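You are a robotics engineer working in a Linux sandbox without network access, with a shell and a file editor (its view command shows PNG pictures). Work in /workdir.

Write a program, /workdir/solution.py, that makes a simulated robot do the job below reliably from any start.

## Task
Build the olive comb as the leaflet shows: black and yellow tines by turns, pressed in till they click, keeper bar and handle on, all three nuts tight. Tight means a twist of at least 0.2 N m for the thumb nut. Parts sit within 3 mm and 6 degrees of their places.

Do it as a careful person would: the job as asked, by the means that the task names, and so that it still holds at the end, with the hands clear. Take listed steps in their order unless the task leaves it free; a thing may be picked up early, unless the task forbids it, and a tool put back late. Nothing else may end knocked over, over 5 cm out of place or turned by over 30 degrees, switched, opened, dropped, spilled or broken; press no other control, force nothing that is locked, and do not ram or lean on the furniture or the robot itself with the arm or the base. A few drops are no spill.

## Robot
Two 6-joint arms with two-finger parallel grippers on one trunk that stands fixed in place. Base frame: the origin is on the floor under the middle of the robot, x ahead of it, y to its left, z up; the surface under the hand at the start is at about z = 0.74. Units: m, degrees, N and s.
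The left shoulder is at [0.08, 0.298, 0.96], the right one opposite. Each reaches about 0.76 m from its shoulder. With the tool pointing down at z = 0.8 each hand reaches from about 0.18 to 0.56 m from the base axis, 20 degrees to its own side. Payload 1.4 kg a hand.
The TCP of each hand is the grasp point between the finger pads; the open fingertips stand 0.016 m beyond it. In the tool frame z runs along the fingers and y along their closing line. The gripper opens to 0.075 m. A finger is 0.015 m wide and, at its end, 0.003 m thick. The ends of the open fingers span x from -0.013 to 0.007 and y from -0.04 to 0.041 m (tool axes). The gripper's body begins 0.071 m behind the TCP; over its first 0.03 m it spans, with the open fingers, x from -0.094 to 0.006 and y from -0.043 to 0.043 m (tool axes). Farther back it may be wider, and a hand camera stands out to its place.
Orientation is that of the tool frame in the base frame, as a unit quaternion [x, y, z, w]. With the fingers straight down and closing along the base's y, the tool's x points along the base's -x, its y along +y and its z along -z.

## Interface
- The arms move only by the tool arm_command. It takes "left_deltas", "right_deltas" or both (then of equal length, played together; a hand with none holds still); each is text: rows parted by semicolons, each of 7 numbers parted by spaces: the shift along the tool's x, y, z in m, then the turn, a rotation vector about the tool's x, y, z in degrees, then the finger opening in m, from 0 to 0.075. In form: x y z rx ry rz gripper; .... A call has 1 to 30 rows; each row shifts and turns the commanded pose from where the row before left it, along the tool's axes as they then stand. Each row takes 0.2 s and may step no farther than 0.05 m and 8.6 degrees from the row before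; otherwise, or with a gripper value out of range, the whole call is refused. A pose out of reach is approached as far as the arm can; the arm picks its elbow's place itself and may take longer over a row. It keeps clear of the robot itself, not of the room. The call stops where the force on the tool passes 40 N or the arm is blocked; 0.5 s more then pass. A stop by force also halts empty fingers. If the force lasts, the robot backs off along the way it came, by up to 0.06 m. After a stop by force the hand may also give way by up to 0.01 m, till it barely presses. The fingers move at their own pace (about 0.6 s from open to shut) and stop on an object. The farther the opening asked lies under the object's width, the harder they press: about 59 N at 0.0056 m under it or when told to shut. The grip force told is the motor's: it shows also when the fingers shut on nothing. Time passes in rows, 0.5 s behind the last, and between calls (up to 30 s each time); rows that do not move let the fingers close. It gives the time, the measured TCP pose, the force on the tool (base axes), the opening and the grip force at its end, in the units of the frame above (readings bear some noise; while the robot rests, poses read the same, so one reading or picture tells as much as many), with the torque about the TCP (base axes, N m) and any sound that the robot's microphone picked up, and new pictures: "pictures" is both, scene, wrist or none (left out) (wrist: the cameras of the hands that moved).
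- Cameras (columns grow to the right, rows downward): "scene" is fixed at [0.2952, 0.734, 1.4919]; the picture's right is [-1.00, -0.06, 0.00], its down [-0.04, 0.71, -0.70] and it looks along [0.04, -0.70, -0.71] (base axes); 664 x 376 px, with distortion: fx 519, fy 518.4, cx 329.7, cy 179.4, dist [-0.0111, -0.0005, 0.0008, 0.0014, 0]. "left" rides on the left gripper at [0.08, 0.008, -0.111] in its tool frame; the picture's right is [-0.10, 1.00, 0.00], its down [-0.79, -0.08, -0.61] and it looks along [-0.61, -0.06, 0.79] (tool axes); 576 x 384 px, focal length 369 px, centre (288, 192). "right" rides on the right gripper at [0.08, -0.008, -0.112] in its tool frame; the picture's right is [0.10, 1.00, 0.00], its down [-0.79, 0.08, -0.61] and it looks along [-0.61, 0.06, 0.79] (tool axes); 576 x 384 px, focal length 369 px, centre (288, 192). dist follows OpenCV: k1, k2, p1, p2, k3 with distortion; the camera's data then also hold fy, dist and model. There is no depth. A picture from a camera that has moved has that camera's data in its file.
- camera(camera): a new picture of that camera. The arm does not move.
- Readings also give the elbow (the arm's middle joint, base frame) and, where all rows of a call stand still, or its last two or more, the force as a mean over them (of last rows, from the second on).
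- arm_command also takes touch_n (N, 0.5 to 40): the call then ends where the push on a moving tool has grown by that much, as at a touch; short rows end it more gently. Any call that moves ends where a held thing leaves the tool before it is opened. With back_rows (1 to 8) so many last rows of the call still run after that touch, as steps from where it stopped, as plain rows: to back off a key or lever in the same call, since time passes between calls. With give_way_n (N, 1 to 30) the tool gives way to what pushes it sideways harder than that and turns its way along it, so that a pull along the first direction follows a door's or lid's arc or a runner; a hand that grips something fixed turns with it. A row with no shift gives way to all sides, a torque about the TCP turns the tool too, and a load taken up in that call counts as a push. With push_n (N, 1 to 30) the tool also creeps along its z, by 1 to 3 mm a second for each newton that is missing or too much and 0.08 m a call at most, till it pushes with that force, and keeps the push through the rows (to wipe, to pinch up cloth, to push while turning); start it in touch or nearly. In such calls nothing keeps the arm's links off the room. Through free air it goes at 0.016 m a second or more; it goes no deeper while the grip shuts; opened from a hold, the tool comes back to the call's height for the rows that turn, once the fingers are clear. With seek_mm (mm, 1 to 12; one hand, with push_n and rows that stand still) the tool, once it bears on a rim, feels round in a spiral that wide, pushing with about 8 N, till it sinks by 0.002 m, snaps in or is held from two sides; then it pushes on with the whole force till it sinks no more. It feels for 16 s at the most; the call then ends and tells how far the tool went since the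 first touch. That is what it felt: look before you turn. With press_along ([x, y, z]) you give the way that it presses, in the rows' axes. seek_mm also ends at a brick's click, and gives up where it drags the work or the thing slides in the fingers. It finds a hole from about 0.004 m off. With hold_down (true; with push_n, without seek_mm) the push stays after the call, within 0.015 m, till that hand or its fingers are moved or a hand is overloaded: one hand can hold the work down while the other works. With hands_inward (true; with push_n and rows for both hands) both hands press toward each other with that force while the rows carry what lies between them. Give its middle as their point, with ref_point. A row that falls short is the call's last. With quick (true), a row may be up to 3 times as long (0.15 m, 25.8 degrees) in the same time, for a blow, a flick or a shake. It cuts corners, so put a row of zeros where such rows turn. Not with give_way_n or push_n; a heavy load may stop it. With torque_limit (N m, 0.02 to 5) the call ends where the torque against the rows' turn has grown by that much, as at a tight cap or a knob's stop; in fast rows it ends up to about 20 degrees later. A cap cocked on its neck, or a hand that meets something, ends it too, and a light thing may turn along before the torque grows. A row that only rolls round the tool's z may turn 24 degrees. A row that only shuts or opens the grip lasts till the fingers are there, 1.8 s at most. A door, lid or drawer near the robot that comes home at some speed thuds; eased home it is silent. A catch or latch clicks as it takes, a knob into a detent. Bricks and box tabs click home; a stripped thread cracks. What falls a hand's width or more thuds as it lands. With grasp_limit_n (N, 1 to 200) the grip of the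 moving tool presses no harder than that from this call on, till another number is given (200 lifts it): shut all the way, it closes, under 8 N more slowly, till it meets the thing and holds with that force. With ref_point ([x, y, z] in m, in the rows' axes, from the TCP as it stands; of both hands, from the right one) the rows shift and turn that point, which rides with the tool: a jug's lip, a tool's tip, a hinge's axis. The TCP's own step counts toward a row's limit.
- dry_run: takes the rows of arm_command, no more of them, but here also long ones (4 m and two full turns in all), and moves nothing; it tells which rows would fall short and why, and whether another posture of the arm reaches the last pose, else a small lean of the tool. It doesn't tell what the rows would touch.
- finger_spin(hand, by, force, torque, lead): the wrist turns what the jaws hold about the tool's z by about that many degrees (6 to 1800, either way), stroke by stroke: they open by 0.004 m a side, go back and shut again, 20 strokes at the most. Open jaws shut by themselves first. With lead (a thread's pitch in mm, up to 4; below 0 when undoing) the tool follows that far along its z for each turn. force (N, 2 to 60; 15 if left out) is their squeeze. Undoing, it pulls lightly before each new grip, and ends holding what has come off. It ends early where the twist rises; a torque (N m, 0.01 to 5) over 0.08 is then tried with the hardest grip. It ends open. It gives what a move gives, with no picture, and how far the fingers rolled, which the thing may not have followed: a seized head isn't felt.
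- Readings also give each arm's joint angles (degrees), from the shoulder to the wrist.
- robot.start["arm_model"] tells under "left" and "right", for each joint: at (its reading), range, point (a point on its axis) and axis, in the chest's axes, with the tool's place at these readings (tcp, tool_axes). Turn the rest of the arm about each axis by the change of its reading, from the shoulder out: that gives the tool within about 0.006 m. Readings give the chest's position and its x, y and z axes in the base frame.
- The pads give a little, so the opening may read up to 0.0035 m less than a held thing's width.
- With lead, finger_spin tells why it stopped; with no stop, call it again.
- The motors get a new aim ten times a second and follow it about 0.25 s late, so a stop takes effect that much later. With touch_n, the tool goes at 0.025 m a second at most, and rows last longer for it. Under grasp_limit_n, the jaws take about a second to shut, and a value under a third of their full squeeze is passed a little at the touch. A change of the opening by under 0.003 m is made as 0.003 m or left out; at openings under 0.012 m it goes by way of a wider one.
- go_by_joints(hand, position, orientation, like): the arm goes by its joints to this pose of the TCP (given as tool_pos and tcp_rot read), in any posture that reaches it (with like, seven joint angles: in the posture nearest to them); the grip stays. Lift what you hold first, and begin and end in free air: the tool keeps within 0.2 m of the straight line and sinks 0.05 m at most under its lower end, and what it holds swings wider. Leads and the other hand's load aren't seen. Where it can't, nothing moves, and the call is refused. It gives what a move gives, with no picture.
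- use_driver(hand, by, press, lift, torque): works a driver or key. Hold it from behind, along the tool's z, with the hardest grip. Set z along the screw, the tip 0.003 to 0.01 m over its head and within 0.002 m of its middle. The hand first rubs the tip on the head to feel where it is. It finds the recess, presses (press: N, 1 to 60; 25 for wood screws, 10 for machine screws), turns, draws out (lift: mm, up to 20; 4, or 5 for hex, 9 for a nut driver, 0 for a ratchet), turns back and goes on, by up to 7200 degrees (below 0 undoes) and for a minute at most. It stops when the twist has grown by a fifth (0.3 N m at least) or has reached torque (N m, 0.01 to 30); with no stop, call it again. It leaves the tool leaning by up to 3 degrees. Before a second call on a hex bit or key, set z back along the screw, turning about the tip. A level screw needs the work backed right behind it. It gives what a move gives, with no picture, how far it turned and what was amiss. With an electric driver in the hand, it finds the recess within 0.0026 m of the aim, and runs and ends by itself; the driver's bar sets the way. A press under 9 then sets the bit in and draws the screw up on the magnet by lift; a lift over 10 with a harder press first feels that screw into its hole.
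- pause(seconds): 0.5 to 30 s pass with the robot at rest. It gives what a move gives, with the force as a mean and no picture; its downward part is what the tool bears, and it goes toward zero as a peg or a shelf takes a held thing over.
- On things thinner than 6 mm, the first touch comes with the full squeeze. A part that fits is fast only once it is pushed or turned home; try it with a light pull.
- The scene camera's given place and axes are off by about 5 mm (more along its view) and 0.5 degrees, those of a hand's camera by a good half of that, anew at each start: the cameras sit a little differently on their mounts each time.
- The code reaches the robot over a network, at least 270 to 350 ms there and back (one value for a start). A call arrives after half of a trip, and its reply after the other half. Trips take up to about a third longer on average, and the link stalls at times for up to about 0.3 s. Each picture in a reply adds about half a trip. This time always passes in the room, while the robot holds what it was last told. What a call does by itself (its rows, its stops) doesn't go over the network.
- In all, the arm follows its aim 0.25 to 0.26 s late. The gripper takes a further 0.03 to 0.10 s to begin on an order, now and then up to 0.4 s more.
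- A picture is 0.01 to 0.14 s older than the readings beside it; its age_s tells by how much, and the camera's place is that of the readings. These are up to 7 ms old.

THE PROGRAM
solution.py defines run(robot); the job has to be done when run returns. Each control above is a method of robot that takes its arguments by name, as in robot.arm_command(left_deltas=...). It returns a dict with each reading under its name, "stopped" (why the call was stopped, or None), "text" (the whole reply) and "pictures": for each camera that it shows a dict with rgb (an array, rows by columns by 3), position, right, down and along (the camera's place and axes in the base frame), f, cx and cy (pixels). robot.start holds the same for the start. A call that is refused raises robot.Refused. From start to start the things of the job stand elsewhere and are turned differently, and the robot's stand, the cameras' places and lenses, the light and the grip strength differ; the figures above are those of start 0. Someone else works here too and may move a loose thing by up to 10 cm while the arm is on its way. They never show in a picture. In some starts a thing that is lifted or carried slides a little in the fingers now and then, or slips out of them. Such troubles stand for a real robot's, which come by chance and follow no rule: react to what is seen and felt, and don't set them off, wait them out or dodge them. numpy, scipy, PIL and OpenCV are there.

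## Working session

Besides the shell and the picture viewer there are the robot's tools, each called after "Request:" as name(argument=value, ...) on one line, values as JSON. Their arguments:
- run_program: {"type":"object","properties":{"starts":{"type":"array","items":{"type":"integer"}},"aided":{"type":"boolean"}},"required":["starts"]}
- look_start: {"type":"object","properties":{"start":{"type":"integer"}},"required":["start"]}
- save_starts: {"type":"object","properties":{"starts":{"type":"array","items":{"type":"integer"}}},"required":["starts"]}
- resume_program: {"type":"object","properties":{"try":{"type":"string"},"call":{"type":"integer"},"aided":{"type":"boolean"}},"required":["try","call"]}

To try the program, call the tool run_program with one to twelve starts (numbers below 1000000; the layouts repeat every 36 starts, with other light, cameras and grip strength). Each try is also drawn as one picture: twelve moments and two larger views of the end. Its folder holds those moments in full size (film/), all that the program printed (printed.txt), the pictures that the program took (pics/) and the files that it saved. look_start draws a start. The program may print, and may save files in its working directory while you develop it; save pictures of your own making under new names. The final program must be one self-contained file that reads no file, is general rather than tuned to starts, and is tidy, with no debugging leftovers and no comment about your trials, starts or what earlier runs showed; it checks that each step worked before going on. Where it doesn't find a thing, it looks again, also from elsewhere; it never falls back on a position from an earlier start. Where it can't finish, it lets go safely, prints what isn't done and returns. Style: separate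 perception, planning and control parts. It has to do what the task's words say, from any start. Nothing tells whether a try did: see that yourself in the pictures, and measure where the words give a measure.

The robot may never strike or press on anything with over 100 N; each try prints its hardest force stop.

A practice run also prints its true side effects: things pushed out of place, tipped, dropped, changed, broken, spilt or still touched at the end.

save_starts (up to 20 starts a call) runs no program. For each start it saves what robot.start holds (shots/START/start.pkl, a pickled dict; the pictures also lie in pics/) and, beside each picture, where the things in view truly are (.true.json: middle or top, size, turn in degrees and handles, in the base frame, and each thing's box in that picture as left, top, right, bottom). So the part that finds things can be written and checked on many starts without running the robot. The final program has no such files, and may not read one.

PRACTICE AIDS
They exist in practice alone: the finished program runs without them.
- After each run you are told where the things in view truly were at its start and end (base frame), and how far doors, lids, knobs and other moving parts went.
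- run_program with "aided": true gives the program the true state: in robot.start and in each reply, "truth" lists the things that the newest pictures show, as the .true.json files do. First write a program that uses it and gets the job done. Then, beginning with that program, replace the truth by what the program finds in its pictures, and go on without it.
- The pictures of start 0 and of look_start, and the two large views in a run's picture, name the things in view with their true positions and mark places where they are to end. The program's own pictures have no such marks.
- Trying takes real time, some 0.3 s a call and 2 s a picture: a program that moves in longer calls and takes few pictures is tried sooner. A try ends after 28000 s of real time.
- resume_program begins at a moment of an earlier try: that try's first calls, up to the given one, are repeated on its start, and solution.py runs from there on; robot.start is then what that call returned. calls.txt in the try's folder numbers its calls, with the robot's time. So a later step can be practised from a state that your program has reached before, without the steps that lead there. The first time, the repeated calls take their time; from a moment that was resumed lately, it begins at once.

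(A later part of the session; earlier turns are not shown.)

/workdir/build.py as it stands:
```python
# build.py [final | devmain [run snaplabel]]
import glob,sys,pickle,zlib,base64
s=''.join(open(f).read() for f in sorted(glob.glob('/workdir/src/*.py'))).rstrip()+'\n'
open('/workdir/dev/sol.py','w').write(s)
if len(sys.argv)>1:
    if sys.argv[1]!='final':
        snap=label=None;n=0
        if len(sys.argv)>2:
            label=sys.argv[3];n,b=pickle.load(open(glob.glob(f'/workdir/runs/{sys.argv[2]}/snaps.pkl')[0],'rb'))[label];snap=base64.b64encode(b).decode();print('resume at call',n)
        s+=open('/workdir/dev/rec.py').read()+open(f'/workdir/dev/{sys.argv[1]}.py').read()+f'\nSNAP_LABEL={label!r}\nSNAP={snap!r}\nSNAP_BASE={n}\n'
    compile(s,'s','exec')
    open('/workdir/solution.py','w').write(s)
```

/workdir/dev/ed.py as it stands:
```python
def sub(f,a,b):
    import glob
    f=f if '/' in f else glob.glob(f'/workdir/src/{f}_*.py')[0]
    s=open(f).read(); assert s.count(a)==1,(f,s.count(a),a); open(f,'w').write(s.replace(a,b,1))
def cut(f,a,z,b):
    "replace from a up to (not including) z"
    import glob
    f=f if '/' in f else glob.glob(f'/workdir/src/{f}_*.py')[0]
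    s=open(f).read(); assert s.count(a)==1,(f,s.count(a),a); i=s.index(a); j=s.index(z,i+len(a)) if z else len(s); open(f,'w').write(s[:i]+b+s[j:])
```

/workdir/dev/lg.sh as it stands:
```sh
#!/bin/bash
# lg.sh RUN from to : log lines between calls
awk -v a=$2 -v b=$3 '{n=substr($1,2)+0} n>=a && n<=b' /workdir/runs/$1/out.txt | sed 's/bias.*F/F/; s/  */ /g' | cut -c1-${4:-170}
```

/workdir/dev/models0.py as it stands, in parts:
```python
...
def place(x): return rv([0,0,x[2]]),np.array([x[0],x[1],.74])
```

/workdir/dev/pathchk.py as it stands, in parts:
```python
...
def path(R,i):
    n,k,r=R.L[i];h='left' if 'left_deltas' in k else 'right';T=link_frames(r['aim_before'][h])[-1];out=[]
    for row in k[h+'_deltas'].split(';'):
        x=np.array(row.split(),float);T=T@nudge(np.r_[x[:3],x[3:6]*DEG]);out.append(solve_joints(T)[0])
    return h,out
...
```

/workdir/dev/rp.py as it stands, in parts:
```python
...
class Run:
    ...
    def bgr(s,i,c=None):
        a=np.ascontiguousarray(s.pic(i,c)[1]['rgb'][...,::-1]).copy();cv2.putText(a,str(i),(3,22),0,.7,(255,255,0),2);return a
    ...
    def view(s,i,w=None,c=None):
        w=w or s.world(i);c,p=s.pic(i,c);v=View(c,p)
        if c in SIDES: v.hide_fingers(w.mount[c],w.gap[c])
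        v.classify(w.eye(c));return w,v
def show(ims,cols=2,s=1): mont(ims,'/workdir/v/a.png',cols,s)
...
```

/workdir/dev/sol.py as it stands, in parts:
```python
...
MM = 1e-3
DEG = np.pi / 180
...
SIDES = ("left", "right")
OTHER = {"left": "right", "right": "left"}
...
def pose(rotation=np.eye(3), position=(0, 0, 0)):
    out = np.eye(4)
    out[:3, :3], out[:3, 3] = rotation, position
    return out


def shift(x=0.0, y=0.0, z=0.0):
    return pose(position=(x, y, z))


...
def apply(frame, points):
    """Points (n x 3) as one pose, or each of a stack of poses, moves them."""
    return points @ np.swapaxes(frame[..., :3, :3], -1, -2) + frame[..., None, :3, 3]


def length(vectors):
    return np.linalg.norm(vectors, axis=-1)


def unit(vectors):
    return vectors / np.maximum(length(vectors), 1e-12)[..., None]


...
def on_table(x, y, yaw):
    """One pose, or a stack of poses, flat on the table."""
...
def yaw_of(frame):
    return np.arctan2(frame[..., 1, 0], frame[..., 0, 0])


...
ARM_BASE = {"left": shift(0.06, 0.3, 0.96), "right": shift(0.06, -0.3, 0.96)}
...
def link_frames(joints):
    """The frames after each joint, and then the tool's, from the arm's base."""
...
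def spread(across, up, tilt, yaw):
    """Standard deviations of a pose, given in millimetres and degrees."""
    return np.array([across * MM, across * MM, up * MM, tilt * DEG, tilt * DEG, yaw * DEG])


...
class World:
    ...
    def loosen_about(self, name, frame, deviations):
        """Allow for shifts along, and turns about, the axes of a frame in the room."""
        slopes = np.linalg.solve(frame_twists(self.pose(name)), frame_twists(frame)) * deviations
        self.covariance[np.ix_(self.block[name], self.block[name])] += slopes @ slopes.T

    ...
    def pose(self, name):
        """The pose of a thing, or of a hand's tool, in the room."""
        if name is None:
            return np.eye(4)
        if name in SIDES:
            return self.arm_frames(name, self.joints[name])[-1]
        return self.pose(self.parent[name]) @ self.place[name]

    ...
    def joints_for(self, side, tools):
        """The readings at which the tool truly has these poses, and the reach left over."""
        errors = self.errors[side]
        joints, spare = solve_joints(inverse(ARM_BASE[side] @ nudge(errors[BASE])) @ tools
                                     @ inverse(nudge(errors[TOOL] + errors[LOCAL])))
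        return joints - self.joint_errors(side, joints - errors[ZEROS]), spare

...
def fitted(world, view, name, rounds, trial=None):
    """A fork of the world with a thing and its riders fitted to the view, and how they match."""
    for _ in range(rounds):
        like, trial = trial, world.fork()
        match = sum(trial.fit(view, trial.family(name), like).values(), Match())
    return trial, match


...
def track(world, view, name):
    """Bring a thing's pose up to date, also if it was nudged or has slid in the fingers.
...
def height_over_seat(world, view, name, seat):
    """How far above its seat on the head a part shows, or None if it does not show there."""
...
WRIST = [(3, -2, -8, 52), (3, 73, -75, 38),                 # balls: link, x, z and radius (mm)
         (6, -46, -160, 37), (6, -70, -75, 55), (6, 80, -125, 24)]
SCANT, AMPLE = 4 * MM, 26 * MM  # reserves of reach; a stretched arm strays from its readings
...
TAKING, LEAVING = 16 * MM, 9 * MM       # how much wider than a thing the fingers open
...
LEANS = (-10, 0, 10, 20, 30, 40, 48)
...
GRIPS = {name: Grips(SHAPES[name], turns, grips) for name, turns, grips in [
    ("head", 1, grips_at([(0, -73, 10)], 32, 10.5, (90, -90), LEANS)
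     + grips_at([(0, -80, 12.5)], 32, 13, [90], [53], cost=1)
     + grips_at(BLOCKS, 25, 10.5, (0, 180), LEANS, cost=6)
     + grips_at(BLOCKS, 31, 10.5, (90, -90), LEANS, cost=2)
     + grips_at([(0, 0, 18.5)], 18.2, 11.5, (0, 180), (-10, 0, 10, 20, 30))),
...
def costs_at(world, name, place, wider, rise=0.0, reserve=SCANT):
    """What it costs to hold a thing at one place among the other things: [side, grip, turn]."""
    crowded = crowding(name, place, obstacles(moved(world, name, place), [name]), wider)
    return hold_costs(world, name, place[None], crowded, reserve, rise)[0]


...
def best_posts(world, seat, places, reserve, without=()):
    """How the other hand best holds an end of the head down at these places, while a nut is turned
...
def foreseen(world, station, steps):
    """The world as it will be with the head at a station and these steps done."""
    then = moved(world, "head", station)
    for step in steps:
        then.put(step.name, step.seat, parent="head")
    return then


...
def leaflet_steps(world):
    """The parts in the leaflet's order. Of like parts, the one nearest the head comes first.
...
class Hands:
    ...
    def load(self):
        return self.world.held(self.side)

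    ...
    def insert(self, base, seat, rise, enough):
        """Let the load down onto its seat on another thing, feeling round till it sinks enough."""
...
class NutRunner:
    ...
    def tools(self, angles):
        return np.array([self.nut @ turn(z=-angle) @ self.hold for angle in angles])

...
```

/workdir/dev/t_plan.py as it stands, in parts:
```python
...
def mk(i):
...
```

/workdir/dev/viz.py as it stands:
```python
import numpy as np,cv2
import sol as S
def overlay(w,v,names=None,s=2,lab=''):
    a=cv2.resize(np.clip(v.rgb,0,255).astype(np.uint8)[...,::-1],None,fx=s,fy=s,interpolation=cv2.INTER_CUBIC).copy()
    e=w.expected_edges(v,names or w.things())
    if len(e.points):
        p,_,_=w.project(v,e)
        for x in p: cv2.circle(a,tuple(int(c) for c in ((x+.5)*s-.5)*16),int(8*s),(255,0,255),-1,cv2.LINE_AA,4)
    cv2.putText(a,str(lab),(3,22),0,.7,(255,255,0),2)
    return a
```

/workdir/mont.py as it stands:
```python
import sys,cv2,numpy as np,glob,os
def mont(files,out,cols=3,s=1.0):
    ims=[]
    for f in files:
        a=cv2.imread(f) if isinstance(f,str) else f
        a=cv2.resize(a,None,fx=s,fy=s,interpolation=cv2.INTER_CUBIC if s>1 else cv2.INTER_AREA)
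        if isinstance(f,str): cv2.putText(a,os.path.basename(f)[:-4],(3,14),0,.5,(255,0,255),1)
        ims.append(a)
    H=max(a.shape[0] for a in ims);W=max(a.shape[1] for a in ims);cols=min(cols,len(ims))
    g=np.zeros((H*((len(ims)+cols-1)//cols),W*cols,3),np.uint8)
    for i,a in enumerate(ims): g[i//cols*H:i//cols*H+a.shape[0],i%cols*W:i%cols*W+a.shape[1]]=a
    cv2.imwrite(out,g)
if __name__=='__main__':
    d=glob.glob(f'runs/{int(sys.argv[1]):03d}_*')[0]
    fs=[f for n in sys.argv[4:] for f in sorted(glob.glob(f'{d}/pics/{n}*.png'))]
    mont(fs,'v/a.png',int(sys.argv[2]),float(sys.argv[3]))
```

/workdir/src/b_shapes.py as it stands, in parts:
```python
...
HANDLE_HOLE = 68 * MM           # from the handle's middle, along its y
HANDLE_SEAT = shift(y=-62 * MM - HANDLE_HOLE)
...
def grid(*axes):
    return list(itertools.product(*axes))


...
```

```bash
cd /workdir && export OMP_NUM_THREADS=1; cat > dev/q4.py <<'EOF'
from t_plan import *
w=mk(1);steps=leaflet_steps(w);st=steps[-1]
for P in [(0.43,-0.04,-69),(0.44,-0.1,-60),(0.46,-0.1,-90),(0.44,0.07,-100),(0.48,-0.2,-40)]:
    t=foreseen(w,on_table(P[0],P[1],P[2]*DEG),steps)
    (c,),(po,)=best_posts(t,st.seat,t.pose('head')[None],SCANT,['rack'])
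    N=t.pose('head')@st.seat;H=costs_at(t,st.name,N,LEAVING)
    for k,h in enumerate(SIDES):
        print(P,h,'post cost %.1f'%c[k],'lean',round(np.arccos(-po[k][2,2])/DEG),'heading',round(np.arctan2(po[k][1,2],po[k][0,2])/DEG))
        if not np.isfinite(c[k]): continue
        for g in (1,2,3,4):
            T=N@GRIPS[st.name].tools[g];s=''
            def balls(side,T):
                f=ARM_BASE[side]@link_frames(t.joints_for(side,T)[0]);return [(f[l][...,:2,:]@[x*MM,0,z*MM,1],r*MM) for l,x,z,r in WRIST]
            D=np.array([length(a-b)-r-q for (a,r),(b,q) in grid(balls(h,T),balls(OTHER[h],po[k]))])
            for i in range(24):
                if np.isfinite(H[k,g,i]): s+=' %d:%d(%d%d)'%(round(np.arctan2(-T[i,1,0],-T[i,0,0])/DEG),D[:,i].min()/MM,*divmod(D[:,i].argmin(),5))
            print('   lean',LEANS[g],s)
EOF
cd dev && python q4.py
```

```text
(0.43, -0.04, -69) left post cost 1.9 lean 58 heading 51
   lean 0  -159:13(13) -144:3(13) -129:-8(13) -114:-19(13) -99:-30(13) -84:-40(13) -69:-44(13)
   lean 10  -159:1(13) -144:-2(13) -129:-5(13) -114:-8(13) -99:-10(13) -84:-12(13) -69:-12(13)
   lean 20  21:2(13) 51:-6(13) -159:2(13) -144:6(13) -129:10(13) -114:14(13) -84:20(13) -69:17(33) -54:17(33) -24:17(13) -9:13(13) 6:8(13)
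   lean 30  21:17(13) 36:5(13) 51:-5(13) -84:37(33) -69:35(33) -54:35(33) -39:36(33) -24:39(33) -9:39(13) 6:29(13)
(0.43, -0.04, -69) right post cost 1.3 lean 46 heading -39
   lean 0  111:-9(13) 126:-9(13) 141:-4(13) 156:4(13) -69:13(43)
   lean 10  111:4(33) 126:13(33) 141:25(33) -69:-2(43)
   lean 20  21:40(13) 51:27(33) 66:21(33) 96:17(33) 111:19(33) 126:25(33) -69:-14(43) -54:15(43) -24:24(13) -9:29(13) 6:35(13)
   lean 30  21:47(13) 36:44(33) 51:40(33) 66:37(33) 81:35(33) 96:35(33) 111:36(33) 126:39(33) -54:-15(13) -39:-10(13) -24:1(13) -9:15(13) 6:31(13)
(0.44, -0.1, -60) left post cost 2.3 lean 58 heading 60
   lean 0  -165:28(13)
   lean 10 
   lean 20  -120:5(13) -105:10(13) -75:18(13) -60:17(33) -45:17(33) -15:17(13) 0:13(13) 15:9(13)
   lean 30  -75:37(33) -60:35(33) -45:35(33) -30:36(33) -15:39(33) 0:42(33) 15:34(13)
(0.44, -0.1, -60) right post cost 1.3 lean 46 heading -60
   lean 0  120:-4(33) 135:9(33) -90:10(43) -75:9(43) -60:18(43)
   lean 10  120:8(33) 135:18(33) -75:-11(43) -60:3(43)
   lean 20  30:47(33) 60:30(33) 75:24(33) 105:21(33) 120:24(33) 135:29(33) -75:-29(43) -60:-7(43) -45:22(43) -15:50(13) 0:55(13) 15:57(33)
   lean 30  30:51(33) 45:47(33) 60:43(33) 75:41(33) 90:39(33) 105:39(33) 120:40(33) -75:-43(43) -60:-14(43) -45:8(13) -30:15(13) -15:27(13) 0:42(13) 15:56(33)
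(0.46, -0.1, -90) left post cost 1.6 lean 58 heading 30
   lean 0  -165:2(13) -150:-9(13)
   lean 10  -150:4(13) -135:2(13) -120:0(13) -105:0(13) -90:0(13)
   lean 20  0:12(13) 30:1(13) -135:31(13) -105:21(33) -90:17(33) -75:17(33) -45:25(33) -30:23(13) -15:18(13)
   lean 30  0:19(13) 15:3(13) 30:-10(13) -105:37(33) -90:35(33) -75:35(33) -60:36(33) -45:39(33) -30:42(33) -15:33(13)
(0.46, -0.1, -90) right post cost 1.3 lean 58 heading -30
   lean 0  90:-13(33) 105:-16(13) 120:-13(13) 135:-6(13) 150:3(13)
   lean 10  90:1(33) 105:7(33) 120:17(33) 135:21(13)
   lean 20  0:31(13) 30:32(33) 45:25(33) 75:17(33) 90:17(33) 105:21(33) 135:36(33) -75:-2(43) -45:16(13) -30:20(13) -15:25(13)
   lean 30  0:32(13) 15:46(33) 30:42(33) 45:39(33) 60:36(33) 75:35(33) 90:35(33) 105:37(33) -60:-19(13) -45:-11(13) -30:1(13) -15:16(13)
(0.44, 0.07, -100) left post cost 1.3 lean 46 heading 50
   lean 0  80:13(43) -145:-4(13) -130:-13(13) -115:-18(13) -100:-19(13)
   lean 10  80:-2(43) -145:19(13) -130:17(13) -115:13(33) -100:4(33)
   lean 20  -10:31(13) 20:19(13) 35:14(13) 65:9(13) -115:25(33) -100:19(33) -85:17(33) -55:21(33) -40:27(33) -25:35(33)
   lean 30  -10:39(13) 5:23(13) 20:7(13) 35:-7(13) 50:-18(13) 65:-24(13) -115:39(33) -100:36(33) -85:35(33) -70:35(33) -55:37(33) -40:40(33) -25:44(33)
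(0.44, 0.07, -100) right post cost 1.7 lean 58 heading -40
   lean 0  110:-32(13) 125:-22(13) 140:-10(13) 155:0(13)
   lean 10  80:-7(13) 95:-7(13) 110:-6(13) 125:-4(13) 140:-2(13) 155:1(13)
   lean 20  -10:5(13) 20:16(13) 35:21(13) 65:17(33) 80:17(33) 95:21(33) 125:21(13) 140:18(13) 155:14(13) -55:-8(13) -40:-4(13) -25:0(13)
   lean 30  -10:15(13) 5:29(13) 20:41(13) 35:39(33) 50:36(33) 65:35(33) 80:35(33) 95:37(33) -40:-10(13) -25:2(13)
(0.48, -0.2, -40) left post cost inf lean 15 heading -40
(0.48, -0.2, -40) right post cost 1.2 lean 46 heading -40
   lean 0  -100:37(43) -85:20(43) -70:10(43) -55:9(43) -40:18(43)
   lean 10  -100:29(43) -85:5(43) -70:-10(43) -55:-11(43) -40:3(43)
   lean 20  50:47(33) 80:30(33) 95:24(33) -100:25(43) -85:-4(43) -55:-29(43) -40:-7(43) -25:22(43) 5:50(03) 20:54(03) 35:57(33)
   lean 30  50:51(33) 65:47(33) 80:43(33) 95:41(33) 110:39(33) -55:-43(43) -40:-14(43) -25:21(43) -10:38(03) 5:50(03) 20:61(03) 35:56(33)
```

```bash
cd /workdir && export OMP_NUM_THREADS=1; cat > dev/free.py <<'EOF'
import sys; sys.path.insert(0,'dev')
from rp import *
from collections import defaultdict
A=defaultdict(list)
for d in sorted(glob.glob(f'/workdir/runs/{sys.argv[1]}*')):
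    R=Run(os.path.basename(d));B=defaultdict(list)
    for n,k,r in R.L:
        if 'torque_limit' in k and not r['stopped']:
            h='left' if 'left_deltas' in k else 'right';Rm=Rotation.from_quat(r[h+'_tcp_rot']).as_matrix();lever=-Rm[:,2]*.0095
            rows=np.array([[float(x) for x in q.split()] for q in k[h+'_deltas'].split(';')]);v=rows[-1,3:6]
            B[h[0],int(round(np.arccos(abs(unit(v)[2]))/DEG/10))*10].append((r[h+'_ft_torque']+np.cross(lever,r[h+'_contact_force']))[2])
    print(d[-3:],*['%s%d: n%d %.2f/%.2f'%(*k,len(v),np.median(v),np.percentile(v,90)) for k,v in sorted(B.items())],sep='  ')
EOF
python dev/free.py 038
```

```text
360  l10: n24 0.08/0.11  r0: n61 0.11/0.14
363  l10: n24 0.13/0.16  l30: n8 0.14/0.17  l50: n16 0.11/0.14  r0: n24 0.09/0.14
364  l0: n36 0.08/0.12  l10: n30 0.10/0.13  l30: n4 0.12/0.13  r0: n24 0.08/0.12
366  l10: n36 0.09/0.13  r0: n24 0.09/0.13  r10: n36 0.08/0.13
367  l0: n4 0.10/0.13  l10: n32 0.11/0.15  r0: n36 0.08/0.10  r10: n24 0.09/0.10
370  l30: n35 0.14/0.19  r0: n36 0.09/0.11  r10: n24 0.10/0.12
371  l10: n36 0.11/0.14  l30: n18 0.14/0.20  r0: n24 0.09/0.12
372  l10: n36 0.09/0.12  r0: n19 0.09/0.11  r10: n24 0.11/0.17  r30: n8 0.11/0.16
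373  r0: n36 0.11/0.13
376  l0: n36 0.08/0.12  l10: n8 0.10/0.12  l50: n14 0.11/0.18  r0: n24 0.10/0.14
377
379  l0: n24 0.09/0.12  r0: n18 0.11/0.14  r10: n36 0.12/0.15
```

```bash
cd /workdir && export OMP_NUM_THREADS=1; cat > /tmp/t.py <<'EOF'
import sys; sys.path.insert(0,'dev')
from rp import *
from collections import Counter
for s in (363,366,370):
  R=Run('038_start%d'%s)
  for i in R.P[-6:]:
    T=R.L[i][2]['truth'];print(s,i,len(T),dict(Counter(t['name'][-9:] for t in T)),[(t['centre'][2],t['yaw']) for t in T if 'nut' in t['name']])
print(T[0],T[-1])
EOF
python /tmp/t.py; python -c "
import pickle
for s in (360,379,371,370):
  print(s,{k:v[0] for k,v in pickle.load(open(f'/workdir/runs/038_start{s}/snaps.pkl','rb')).items() if 'tine' not in k})"; sh dev/lg.sh 038_start370 850 892 200
```

```text
363 868 16 {'comb head': 1, 'eeper bar': 1, 'mb handle': 1, 'long tine': 6, 'hort tine': 5, 'thumb nut': 2} [(0.789, -81.0), (0.789, 99.0)]
363 879 16 {'comb head': 1, 'eeper bar': 1, 'mb handle': 1, 'long tine': 6, 'hort tine': 5, 'thumb nut': 2} [(0.789, -81.0), (0.789, 99.0)]
363 889 16 {'comb head': 1, 'eeper bar': 1, 'mb handle': 1, 'long tine': 6, 'hort tine': 5, 'thumb nut': 2} [(0.789, -79.0), (0.789, 101.0)]
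363 899 16 {'comb head': 1, 'eeper bar': 1, 'mb handle': 1, 'long tine': 6, 'hort tine': 5, 'thumb nut': 2} [(0.789, -79.0), (0.789, 101.0)]
363 908 16 {'comb head': 1, 'eeper bar': 1, 'mb handle': 1, 'long tine': 6, 'hort tine': 5, 'thumb nut': 2} [(0.789, -80.0), (0.789, 100.0)]
363 919 16 {'comb head': 1, 'eeper bar': 1, 'mb handle': 1, 'long tine': 6, 'hort tine': 5, 'thumb nut': 2} [(0.789, -80.0), (0.789, 99.0)]
366 1041 16 {'comb head': 1, 'eeper bar': 1, 'mb handle': 1, 'long tine': 6, 'hort tine': 5, 'thumb nut': 2} [(0.789, 80.0), (0.789, 40.0)]
366 1049 16 {'comb head': 1, 'eeper bar': 1, 'mb handle': 1, 'long tine': 6, 'hort tine': 5, 'thumb nut': 2} [(0.789, 77.0), (0.789, 36.0)]
366 1063 16 {'comb head': 1, 'eeper bar': 1, 'mb handle': 1, 'long tine': 6, 'hort tine': 5, 'thumb nut': 2} [(0.789, 76.0), (0.789, 36.0)]
366 1074 16 {'comb head': 1, 'eeper bar': 1, 'mb handle': 1, 'long tine': 6, 'hort tine': 5, 'thumb nut': 2} [(0.789, 76.0), (0.789, 35.0)]
366 1086 16 {'comb head': 1, 'eeper bar': 1, 'mb handle': 1, 'long tine': 6, 'hort tine': 5, 'thumb nut': 2} [(0.789, 75.0), (0.789, 35.0)]
366 1098 16 {'comb head': 1, 'eeper bar': 1, 'mb handle': 1, 'long tine': 6, 'hort tine': 5, 'thumb nut': 2} [(0.789, 77.0), (0.789, 36.0)]
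370 1086 16 {'comb head': 1, 'eeper bar': 1, 'mb handle': 1, 'long tine': 6, 'hort tine': 5, 'thumb nut': 2} [(0.789, 8.0), (0.789, 22.0)]
370 1092 16 {'comb head': 1, 'eeper bar': 1, 'mb handle': 1, 'long tine': 6, 'hort tine': 5, 'thumb nut': 2} [(0.789, 9.0), (0.789, 23.0)]
370 1102 16 {'comb head': 1, 'eeper bar': 1, 'mb handle': 1, 'long tine': 6, 'hort tine': 5, 'thumb nut': 2} [(0.789, 6.0), (0.789, 19.0)]
370 1112 16 {'comb head': 1, 'eeper bar': 1, 'mb handle': 1, 'long tine': 6, 'hort tine': 5, 'thumb nut': 2} [(0.789, 7.0), (0.789, 21.0)]
370 1123 16 {'comb head': 1, 'eeper bar': 1, 'mb handle': 1, 'long tine': 6, 'hort tine': 5, 'thumb nut': 2} [(0.789, 5.0), (0.789, 19.0)]
370 1133 16 {'comb head': 1, 'eeper bar': 1, 'mb handle': 1, 'long tine': 6, 'hort tine': 5, 'thumb nut': 2} [(0.789, 6.0), (0.789, 20.0)]
{'name': 'comb head', 'centre': [0.489, -0.104, 0.767], 'size': [0.32, 0.104, 0.053], 'yaw': -37.0, 'tilt': 0, 'foot_top_z': [0.74, 0.793]} {'name': 'thumb nut', 'centre': [0.396, 0.01, 0.789], 'size': [0.027, 0.027, 0.017], 'yaw': 20.0, 'tilt': 0, 'foot_top_z': [0.78, 0.797]}
360 {'surveyed': 61, 'bar': 267, 'nut 1': 709, 'nut 2': 521, 'handle': 744, 'nut 3': 765, 'trouble796': 796, 'trouble802': 802, 'trouble803': 803, 'trouble804': 804, 'trouble1050': 1050, 'trouble1107': 1107, 'trouble1141': 1141, 'trouble1143': 1143, 'trouble1191': 1191, 'trouble1222': 1222, 'trouble1234': 1234, 'trouble1248': 1248}
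379 {'surveyed': 43, 'bar': 253, 'trouble257': 257, 'trouble266': 266, 'nut 1': 699, 'nut 2': 500, 'handle': 751, 'nut 3': 773, 'trouble925': 925, 'trouble939': 939, 'trouble980': 980, 'trouble981': 981, 'trouble982': 982, 'trouble983': 983, 'trouble984': 984, 'trouble985': 985, 'trouble986': 986, 'trouble987': 987, 'trouble988': 988, 'trouble989': 989}
371 {'surveyed': 43, 'bar': 245, 'nut 1': 754, 'nut 3': 487, 'handle': 789, 'nut 2': 815, 'trouble854': 854, 'trouble855': 855, 'trouble897': 897, 'trouble977': 977, 'trouble1000': 1000, 'trouble1013': 1013}
370 {'surveyed': 41, 'trouble62': 62, 'bar': 288, 'nut 1': 764, 'nut 2': 496, 'handle': 821, 'trouble861': 861, 'trouble867': 867, 'trouble889': 889, 'nut 3': 893}
[850 2112] glide r [383. -84. 788.] lean 10 miss [0. 0.4 0.2] F [-0.5, 0.7, -2.7] gap 25.5
[851 2115] glide r [383. -84. 773.] lean 10 miss [3. 2. 8.4] F [-1.1, 0.0, 3.0] gap 25.5
[853 2123] glide r [383. -84. 773.] lean 10 miss [ 0.2 0.1 -0.4] F [-1.5, -0.8, -0.7] gap 25.5
[854 2125] glide r [383. -84. 758.] lean 10 miss [0.9 0.7 1.9] F [0.3, -0.8, 0.6] gap 25.5
[854 2125] > let_go head (0.000 -0.130 0)
[855 2126] > sits right handle
[856 2131] travel r [344. -99. 899.] lean 0 miss [-2.3 0.5 4.4] F [-5.3, -4.7, -2.9] gap 35.6
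[857 2131] track right head True 524/617 530/615 [-0.3 -1.6 -0. ] [-0. -0. 0.3] arm [ 0.1 -0.1 0.6]
[857 2131] HEIGHT handle 9.52 65/84 [([0.362, -0.076, 0.753], -92.0, 0)]
[858 2136] travel r [ 361. -107. 899.] lean 0 miss [1.1 1.3 0.2] F [1.7, 0.9, -0.2] gap 35.6
[859 2136] track right head True 523/641 520/640 [ 0.3 0.4 -0. ] [-0. -0. -0.] arm [-0.3 0.2 0.8]
[859 2136] HEIGHT handle 9.51 80/112 [([0.362, -0.076, 0.753], -92.0, 0)]
[860 2143] travel r [338. -80. 899.] lean 0 miss [-0.6 -0.9 -1.6] F [-0.4, 0.9, -0.1] gap 35.6
[861 2143] track right head True 422/495 [ 0.2 0.1 -0. ] [ 0. -0. -0.1] arm [-0.2 0.1 0.6]
[861 2143] HEIGHT handle 3.34 91/119 [([0.362, -0.076, 0.753], -92.0, 0)]
[861 2143] < sits False
[861 2143] TROUBLE the handle does not sit on its seat []
[861 2143] SNAP trouble861
[861 2143] stretch [ 0.06 -0.01 -0.03 -0.02 0. 0. ] [-0. -0.02 -0.09 -0.11 0.01 0. ]
[861 2143] PLAN (2 ()) cpu 3.39
[861 2143] > sits right handle
[862 2150] travel r [344. -99. 899.] lean 0 miss [-0.7 -1.4 -1.5] F [-2.3, -1.0, -0.9] gap 35.6
[863 2150] track right head True 497/591 494/595 [-0. -0.1 -0. ] [-0. -0. 0.] arm [0.3 0. 0.4]
[863 2150] HEIGHT handle 8.61 61/85 [([0.362, -0.076, 0.753], -92.0, 0)]
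[864 2155] travel r [ 362. -108. 899.] lean 0 miss [1.2 0.6 0.9] F [2.7, 1.4, 0.0] gap 35.6
[865 2155] track right head True 549/650 543/651 [ 0. 0.1 -0. ] [-0. 0. 0.] arm [-0.2 0. 0.7]
[865 2155] HEIGHT handle 9.54 82/113 [([0.362, -0.076, 0.753], -92.0, 0)]
[866 2162] travel r [338. -80. 899.] lean 0 miss [-1.4 1.5 -0.6] F [3.0, 1.6, 0.9] gap 35.6
[867 2162] track right head True 423/472 [ 0.1 0.1 -0. ] [ 0. 0. -0.] arm [-0.3 0.1 0.2]
[867 2162] HEIGHT handle 3.51 82/120 [([0.362, -0.076, 0.753], -92.0, 0)]
[867 2162] < sits False
[867 2162] TROUBLE the handle does not sit on its seat []
[867 2162] SNAP trouble867
[867 2162] stretch [ 0.06 -0.01 -0.02 -0.02 0. 0. ] [-0. -0.02 -0.09 -0.11 0.01 0. ]
[867 2162] PLAN (2 ((head (0.517 -0.074 -30)))) cpu 4.15
[867 2162] > move head (0.517 -0.074 -30)
[867 2162] > review right [ 0.52 -0.07 0.74]
[868 2170] travel r [ 449. -111. 924.] lean 12 miss [-2.4 -1.5 -1.4] F [-10.1, -3.0, -3.5] gap 35.6
[869 2170] track right nut 3 None 0/0 0/0 [-0. 0. 0.] [-0. 0. -0.] arm [0. 0. 0.]
[869 2170] > take head (1 4 0)
[870 2175] travel r [378. -84. 820.] lean 30 miss [5.1 2.8 1.2] F [-2.6, -3.5, 1.8] gap 35.6
[871 2175] track right head True 763/867 [-0. -0.1 0. ] [-0. -0. -0.] arm [-0. -0.8 -0.2]
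[872 2177] travel r [413. -85. 793.] lean 30 miss [-2.2 -0.1 -1.8] F [-5.8, -2.8, 1.7] gap 47.6
[873 2177] track right head True 777/874 [ 0.1 0. -0. ] [-0. -0. -0.] arm [-0.3 0.4 0.5]
[874 2181] travel r [413. -85. 759.] lean 30 miss [1.9 1.2 1.6] F [-0.6, -0.5, 0.9] gap 47.6
[875 2182] glide r [413. -85. 759.] lean 30 miss [1. 0.7 0.3] F [-0.2, 0.1, 0.6] gap 47.6
[876 2184] glide r [413. -85. 759.] lean 30 miss [-1.2 -0.8 -1.5] F [-1.6, 1.0, -0.4] gap 47.6
[877 2185] glide r [413. -85. 759.] lean 30 miss [-1. -0.4 -1.3] F [-1.1, -1.4, -1.7] gap 47.6
[878 2186] > set_down (0.517 -0.074 -30)
[879 2191] travel r [ 478. -142. 763.] lean 30 miss [-5.5 -5.8 -2.1] F [-2.3, -0.9, 1.6] gap 31.7
[880 2194] glide r [ 478. -142. 757.] lean 30 miss [-0.1 -0.3 0.6] F [-3.1, -0.1, 2.1] gap 31.7
[880 2194] > let_go None (0.517 -0.074 -30)
[881 2196] > find_again head right
[882 2200] travel r [ 435. -120. 949.] lean 12 miss [ 0.1 2. -0.8] F [8.7, 3.4, 1.0] gap 40.8
[883 2200] recognise right head True 645/702 645/702 525/671 [-0.4 -0.6 -0. ] [ 0. -0. 0.1] arm [0. 0. 0.]
[883 2200] > sits right handle
[884 2207] travel r [ 430. -195. 899.] lean 0 miss [1.5 2.4 3.6] F [1.2, 0.9, 1.3] gap 40.8
[885 2207] track right head True 588/659 [ 0.1 -0.6 -0. ] [ 0. 0. -0.2] arm [0.1 0.1 0.5]
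[885 2207] HEIGHT handle None 41/81 [([0.449, -0.18, 0.753], -32.0, 0)]
[886 2212] travel r [ 443. -209. 899.] lean 0 miss [ 1.4 -2.3 -1.5] F [0.1, -0.4, -1.0] gap 40.8
[887 2212] track right head True 402/468 [ 0.1 0. -0. ] [ 0. 0. -0.] arm [-0.1 0.1 0.3]
[887 2212] HEIGHT handle None 53/92 [([0.449, -0.18, 0.753], -32.0, 0)]
[888 2217] travel r [ 431. -175. 899.] lean 0 miss [-1.7 3.6 0.8] F [-8.6, -2.9, -3.3] gap 40.8
[889 2217] track right head True 548/636 [-0.5 0.2 -0. ] [-0. -0. 0.1] arm [ 0.6 -0.6 0.4]
[889 2217] HEIGHT handle None 63/111 [([0.449, -0.18, 0.753], -32.0, 0)]
[889 2217] < sits False
[889 2217] TROUBLE the handle does not sit on its seat []
[889 2217] SNAP trouble889
[889 2217] stretch [ 0.06 -0.01 -0.02 -0.02 0. 0. ] [-0. -0. -0.02 -0.03 0. 0. ]
[889 2217] PLAN (2 ()) cpu 7.43
[889 2217] > sits right handle
[890 2229] travel r [ 429. -195. 899.] lean 0 miss [-1. -2.8 -1.1] F [-1.0, -0.8, 0.1] gap 40.8
[891 2229] track right head True 537/612 [ 0. 0.1 -0. ] [ 0. 0. -0.] arm [-0.2 -0.2 0.5]
[891 2229] HEIGHT handle None 42/79 [([0.449, -0.18, 0.753], -32.0, 0)]
[892 2234] travel r [ 443. -209. 899.] lean 0 miss [1.5 0.1 0.2] F [-8.2, -2.7, -2.2] gap 40.8
```

```bash
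cd /workdir && export OMP_NUM_THREADS=1; sed -n '/    def fit(self, view, names/,$p' src/c_perception.py; cat > /tmp/t.py <<'EOF'
import sys; sys.path.insert(0,'dev')
from rp import *
R=Run('038_start370')
show([R.bgr(i) for i in (857,859,861,885,887,889)],3,.7)
EOF
python /tmp/t.py; grep -h "HEIGHT handle" runs/03[0-8]*/out.txt | awk '{print $5,$6}' | tr '\n' ';'
```

```text
    def fit(self, view, names, like=None):
        """Update the state from the edges of these things. Returns a Match for each of them.

        With `like`, another world, the search for the edges begins where that one has them.
        """
        matches = {name: Match() for name in names}
        change = np.zeros(len(self.covariance))
        edges = (like or self).expected_edges(view, names)
        if len(edges.points) < 8:
            return matches
        if like:
            goal = like.project(view, edges)[0]
            for _ in range(3):
                pixels, normals, slopes = self.project(view, edges)
                change, _ = self.absorb(slopes, ((goal - pixels) * normals).sum(1),
                                        np.full(len(goal), 0.3 / len(goal)), change)
        pixels, normals, slopes = self.project(view, edges)
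        doubt = np.sqrt(((slopes @ self.covariance) * slopes).sum(1).clip(0))
        widest = np.clip(3 * doubt, 3, 6 if view.camera == "scene" else 22)
        for stage, share in enumerate((1, 0.7, 0.4, 0.22, 0.1, 0)):
            if stage == 3:
                edges, old = self.expected_edges(view, names), edges
                if len(edges.points) < 8:
                    return matches
                of_thing = {name: widest[old.owners == name].max(initial=3) for name in names}
                widest = np.array([of_thing[name] for name in edges.owners])
                pixels, normals, slopes = self.project(view, edges)
            reach = 1.8 + 1.5 * edges.slack + (widest - 2) * share
            offsets, found = view.find_edges(pixels, normals, edges.looks, reach)
            found &= (reach < 9) | ~np.isin(edges.looks, (CREASE, DARK))    # these come in rows
            goal = pixels + normals * offsets[:, None]
            for softness in (0.7, 0.4, 0.3):
                misses = ((goal - pixels) * normals).sum(1)
                weights = found / (1 + (misses / (softness * reach))**2)**2 / (0.6 * reach)**2
                change, after = self.absorb(slopes, misses, weights, change)
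                pixels, normals, slopes = self.project(view, edges)
        self.covariance = after
        shown = found & (abs(((goal - pixels) * normals).sum(1)) < 1.4 + edges.slack)
        for name in names:
            own = edges.owners == name
            matches[name] = Match(int(own.sum()), int(shown[own].sum()))
        return matches


# =============================================================================================
# Perception: finding things
# =============================================================================================

WORK_AREA = ((0.15, 0.9), (-0.8, 0.65))
JUST_FOUND = spread(40, 0.1, 0.02, 15)
NUDGED = spread(8, 0, 0, 4)
TOUCHED = spread(1.5, 0, 0, 0.6)
SEATED = spread(0.3, 0.2, 0.3, 0)
GRIPPED = np.array([0.7 * MM, 0.2 * MM, 0.7 * MM, 0.3 * DEG, 0.8 * DEG, 0.3 * DEG])
SLID = np.array([4 * MM, 0, 4 * MM, 0, 8 * DEG, 0])


def probes_of(world, name):
    """The colour probes of a thing and its riders, in the thing's frame."""
    return [(apply(world.relative(member, name), points), look, weight)
            for member in world.family(name) for points, look, weight in SHAPES[member].probes]


def likely_poses(world, view, name, area, count):
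    """The poses on the table, within an area, at which the colours speak for the thing."""
    probes = probes_of(world, name)
    (points, look, _), lying = probes[0], LYING[name]
    step = 4 * MM if name in TINES else 8 * MM
    middle = apply(lying, points).mean(0)
    xs, ys = (np.arange(*span, step) for span in area)
    spots = np.array(grid(xs, ys, [TABLE_Z + middle[2]]))
    widened = cv2.dilate(np.maximum(view.maps[look], 0.45 * view.covered), np.ones((5, 5)))
    strength = view.lookup(widened, view.pixels(apply(inverse(view.eye), spots)))
    if "bar" in world.family(name)[1:]:     # the bar hides the head's middle
        strength = cv2.dilate(strength.reshape(len(xs), -1), np.ones((9, 9))).ravel()
    order = np.argsort(-strength)[:2500]
    spots = spots[order[strength[order] > 0.4]]
    if not len(spots):
        return []
    yaw_step = (360 if name in NUTS else 6) * DEG
    about_middle = shift(-middle[0], -middle[1]) @ lying

    def score(places):
        return view.colour_score(probes, on_table(*places.T) @ about_middle)

    places = np.array([(x, y, yaw) for x, y, _ in spots for yaw in np.arange(0, 6.28, yaw_step)])
    scores = score(places)
    steps = np.array(grid(*[np.linspace(-1, 1, 5)] * 3)) * [step, step, yaw_step % (2 * np.pi)]
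    found = []
    while len(found) < count and scores.max() > 0.25:
        best = places[scores.argmax()]
        scores[(length(places[:, :2] - best[:2]) < 25 * MM)
               & (abs(wrap(places[:, 2] - best[2])) < 30 * DEG)] = -1
        for scale in (1, 0.4):
            near = score(best + scale * steps)
            best = best + scale * steps[near >= near.max() - 0.01].mean(0)
        found.append((near.max(), on_table(*best) @ about_middle))
    return sorted(found, key=lambda item: -item[0])


def fitted(world, view, name, rounds, trial=None):
    """A fork of the world with a thing and its riders fitted to the view, and how they match."""
    for _ in range(rounds):
        like, trial = trial, world.fork()
        match = sum(trial.fit(view, trial.family(name), like).values(), Match())
    return trial, match


def is_sound(name, match):
    return match.share > 0.6 and match.shown >= (10 if name in (*NUTS, *TINES) else 30)


def displacement(name, before, after):
    """How far a thing's corners have moved between two poses, at most."""
    return length(apply(after - before, SHAPES[name].corners)).max()


def miscount(world, view):
    """By how far along its row of holes the bar is mistaken, to judge by where the row ends."""
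    row = np.array([shift(x) for x in np.linspace(*2 * SOCKET_X[[0, -1]], 2 * len(SOCKET_X) - 1)])
    spots = np.array(level([(0, -3.5), (0, 3.5), (0, -9), (0, 9), (-10, 0), (10, 0)], 12)) * MM
    pixels = view.pixels(apply(inverse(world.eye(view.camera)) @ world.pose("bar") @ row, spots))
    light = sample(view.colour.max(2), pixels) + 0.01
    hole = ramp(light[:, :2].mean(1) / np.median(light[:, 2:], 1), 0.9, 0.6)
    signs = (hole - 0.5) * view.shows(pixels).all(1)
    doubt = 0.15 * (SOCKET_X != 0) + 5 * abs(SOCKET_X)
    return SOCKET_X[np.argmax(np.convolve(signs, np.ones(len(SOCKET_X)), "valid") - doubt)]


def accept(world, trial, view, name):
    world.adopt(trial)
    if name == "bar" and world.parent[name] is None:
        world.place[name] = world.place[name] @ shift(miscount(world, view))


def track(world, view, name):
    """Bring a thing's pose up to date, also if it was nudged or has slid in the fingers.

    Tells whether it shows about where it should, or None if the view leaves that open.
    """
    trial, match = fitted(world, view, name, 2)
    if match.share < 0.85:
        loose, parent = world.fork(), world.parent[name]
        if parent in SIDES:
            loose.loosen_about(name, world.pose(parent), SLID)
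        else:
            loose.jostle(name, NUDGED)
        other, better = fitted(loose, view, name, 3)
        if better.share > match.share + 0.12 and better.shown > match.shown + 8:
            trial, match = other, better
    if is_sound(name, match):
        accept(world, trial, view, name)
        return True
    return False if match.expected >= 20 and match.share < 0.3 else None


def height_over_seat(world, view, name, seat):
    """How far above its seat on the head a part shows, or None if it does not show there."""
    loose = world.fork()
    loose.put(name, seat, SEATED + spread(0, 4, 0 if name in NUTS else 1, 0), "head")
    trial, match = fitted(loose, view, name, 3)
    heights = apply(trial.place[name] - seat, SHAPES[name].corners)[:, 2]
    return heights.max() if is_sound(name, match) else None


def is_taken(world, name, place):
    """Whether what shows at a place is another nut, which is known already."""
    return name in NUTS and any(length(place[:2, 3] - world.pose(nut)[:2, 3]) < 22 * MM
                                for nut in NUTS if nut != name and nut in world.place)


def candidates(world, views, name, area):
    """Likely poses of a thing on the table, the best first."""
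    found = [item for view in views
             for item in likely_poses(world, view, name, area, 5 if name in NUTS else 3)]
    return [place for score, place in sorted(found, key=lambda item: -item[0])
            if score > (0.7 if name in NUTS else 0.5) and not is_taken(world, name, place)]


def recognise(world, view, name, near, unmoved=False):
    """Search the view for a thing that lies on the table somewhere near a pose.

    If it is known to be unmoved, the place where it shows tells what the arm is off by.
    """
    fits = []
    area = near[:2, 3:] + np.array([-1, 1]) * (45 * MM if unmoved else 140 * MM)
    for place in [near, *candidates(world, [view], name, area)]:
        trial = world.fork()
        trial.put(name, place)
        trial.jostle(name, JUST_FOUND)
        trial, match = fitted(trial, view, name, 3)
        if is_sound(name, match) and not is_taken(trial, name, trial.pose(name)):
            fits.append((match.shown / (match.expected + 10) - displacement(name, near, place) / 2,
                         trial))
    if not fits:
        return False
    best = max(fits, key=lambda item: item[0])[1]
    if unmoved:
        best, match = fitted(world, view, name, 1, best)
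        if not is_sound(name, match):
            return False
    accept(world, best, view, name)
    return True


def find_leaflet(world, views):
    """Note the leaflet, which faces the robot from behind the head, to keep clear of it."""
    world.put("leaflet", np.eye(4))
    area = ((world.pose("head")[0, 3], 1.1), WORK_AREA[1])
    found = [(score, place) for view in views
             for score, place in likely_poses(world, view, "leaflet", area, 5)
             if score > 0.4 and place[0, 1] > 0.7]
    world.forget("leaflet")
    if found:
        world.put("leaflet", max(found, key=lambda item: item[0])[1])
    return bool(found)


def find_table(world, views):
    """Note how far the table reaches for sure: under all things, and beside them if it shows."""
    under = np.vstack([apply(world.pose(name), SHAPES[name].corners) for name in world.things()])
    world.table = (under[:, :2].min(0), under[:, :2].max(0))
    for corner, outward in zip(world.table, (-1, 1)):
        strip = np.array(grid(world.table[0][0] + np.arange(0.02, 0.25, 0.01),
                              corner[1] + outward * np.arange(0.1, 0.15, 0.01), [TABLE_Z]))
        bare = np.concatenate([view.shows_table(strip) for view in views])
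        if len(bare) > 30 and bare.mean() > 0.75:
            corner[1] += outward * 0.11
0.65 73/79;2.22 106/112;0.33 70/76;1.81 59/79;0.61 52/65;-0.46 65/76;0.47 99/108;2.77 99/108;1.18 75/87;0.17 102/106;1.05 99/106;9.52 65/84;9.51 80/112;3.34 91/119;8.61 61/85;9.54 82/113;3.51 82/120;None 41/81;None 53/92;None 63/111;None 42/79;2.32 56/91;3.29 80/86;1.64 111/117;1.37 84/88;0.16 69/78;0.19 97/103;
```

View /workdir/v/a.png

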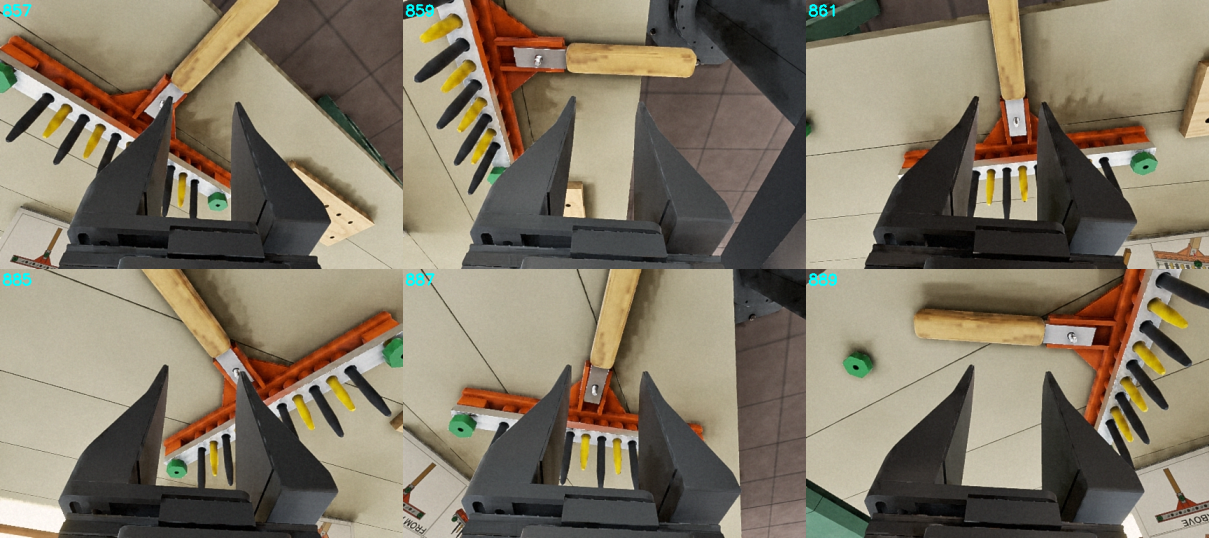

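```bash
cd /workdir && export OMP_NUM_THREADS=1; cat > /tmp/e.py <<'EOF'
import sys; sys.path.insert(0,'/workdir/dev')
from ed import *
sub('c','''    trial, match = fitted(loose, view, name, 3)
    heights''','''    if name == "handle":        # it can swivel a little about its stud
        loose.loosen_about(name, loose.pose(name) @ shift(y=HANDLE_HOLE), spread(0, 0, 0, 2))
    trial, match = fitted(loose, view, name, 3)
    heights''')
EOF
python /tmp/e.py; python build.py; cat > dev/t_sit.py <<'EOF'
import sys; sys.path.insert(0,'dev')
from rp import *
_f=S.fitted
def f(*a):
    global last; last=_f(*a); return last
S.fitted=f
for d in sorted(glob.glob(f'/workdir/runs/{sys.argv[1]}*')):
    R=Run(os.path.basename(d))
    for l in open(d+'/out.txt'):
        if 'HEIGHT handle' in l:
            i=int(l[1:].split()[0]);w,v=R.view(i);track(w,v,'head');h=height_over_seat(w,v,'handle',HANDLE_SEAT)
            P=last[0].place['handle']
            print(d[-3:],i,l.split()[4:6],h and round(h/MM,1),last[1],'yaw %.1f'%(yaw_of(P)/DEG),apply(P-HANDLE_SEAT,np.array([[0,.068,.019],[0,-.09,.013]]))[:,2]/MM)
EOF
python dev/t_sit.py 038
```

```text
360 765 ['0.47', '99/108'] 0.8 Match(expected=108, shown=97) yaw -0.2 [ 0.64 -0.32]
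363 728 ['2.77', '99/108'] 2.5 Match(expected=108, shown=101) yaw -0.2 [2.06 0.08]
364 776 ['1.18', '75/87'] 1.0 Match(expected=90, shown=72) yaw -0.1 [-0.74  0.86]
366 837 ['0.17', '102/106'] 0.4 Match(expected=107, shown=104) yaw 0.1 [-0.19  0.4 ]
367 838 ['1.05', '99/106'] 0.9 Match(expected=106, shown=99) yaw 0.0 [-0.53  0.81]
370 857 ['9.52', '65/84'] 5.5 Match(expected=87, shown=65) yaw -1.0 [2.16 5.35]
370 859 ['9.51', '80/112'] 0.8 Match(expected=115, shown=80) yaw -2.1 [ 0.23 -3.39]
370 861 ['3.34', '91/119'] 3.4 Match(expected=120, shown=111) yaw -1.2 [2.01 3.31]
370 863 ['8.61', '61/85'] 5.7 Match(expected=85, shown=62) yaw -1.0 [2.28 5.51]
370 865 ['9.54', '82/113'] 0.8 Match(expected=114, shown=81) yaw -2.1 [ 0.2  -3.18]
370 867 ['3.51', '82/120'] 3.7 Match(expected=120, shown=109) yaw -1.3 [1.83 3.57]
370 885 ['None', '41/81'] 1.4 Match(expected=80, shown=77) yaw -1.9 [1.27 0.97]
370 887 ['None', '53/92'] 2.9 Match(expected=93, shown=57) yaw -1.7 [-0.13  2.81]
370 889 ['None', '63/111'] 0.5 Match(expected=109, shown=101) yaw -1.7 [ 0.29 -1.25]
370 891 ['None', '42/79'] 1.4 Match(expected=80, shown=74) yaw -1.8 [1.24 0.7 ]
370 893 ['2.32', '56/91'] 2.8 Match(expected=91, shown=57) yaw -1.4 [-0.02  2.73]
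371 813 ['3.29', '80/86'] 3.0 Match(expected=88, shown=82) yaw -0.0 [0.75 2.91]
371 815 ['1.64', '111/117'] 0.3 Match(expected=115, shown=104) yaw -0.5 [ 0.08 -0.61]
372 812 ['1.37', '84/88'] 0.8 Match(expected=87, shown=84) yaw -0.1 [-0.21  0.69]
376 722 ['0.16', '69/78'] 0.2 Match(expected=78, shown=69) yaw -0.0 [-0.28  0.12]
379 773 ['0.19', '97/103'] 0.4 Match(expected=103, shown=97) yaw -0.2 [ 0.05 -0.87]
```

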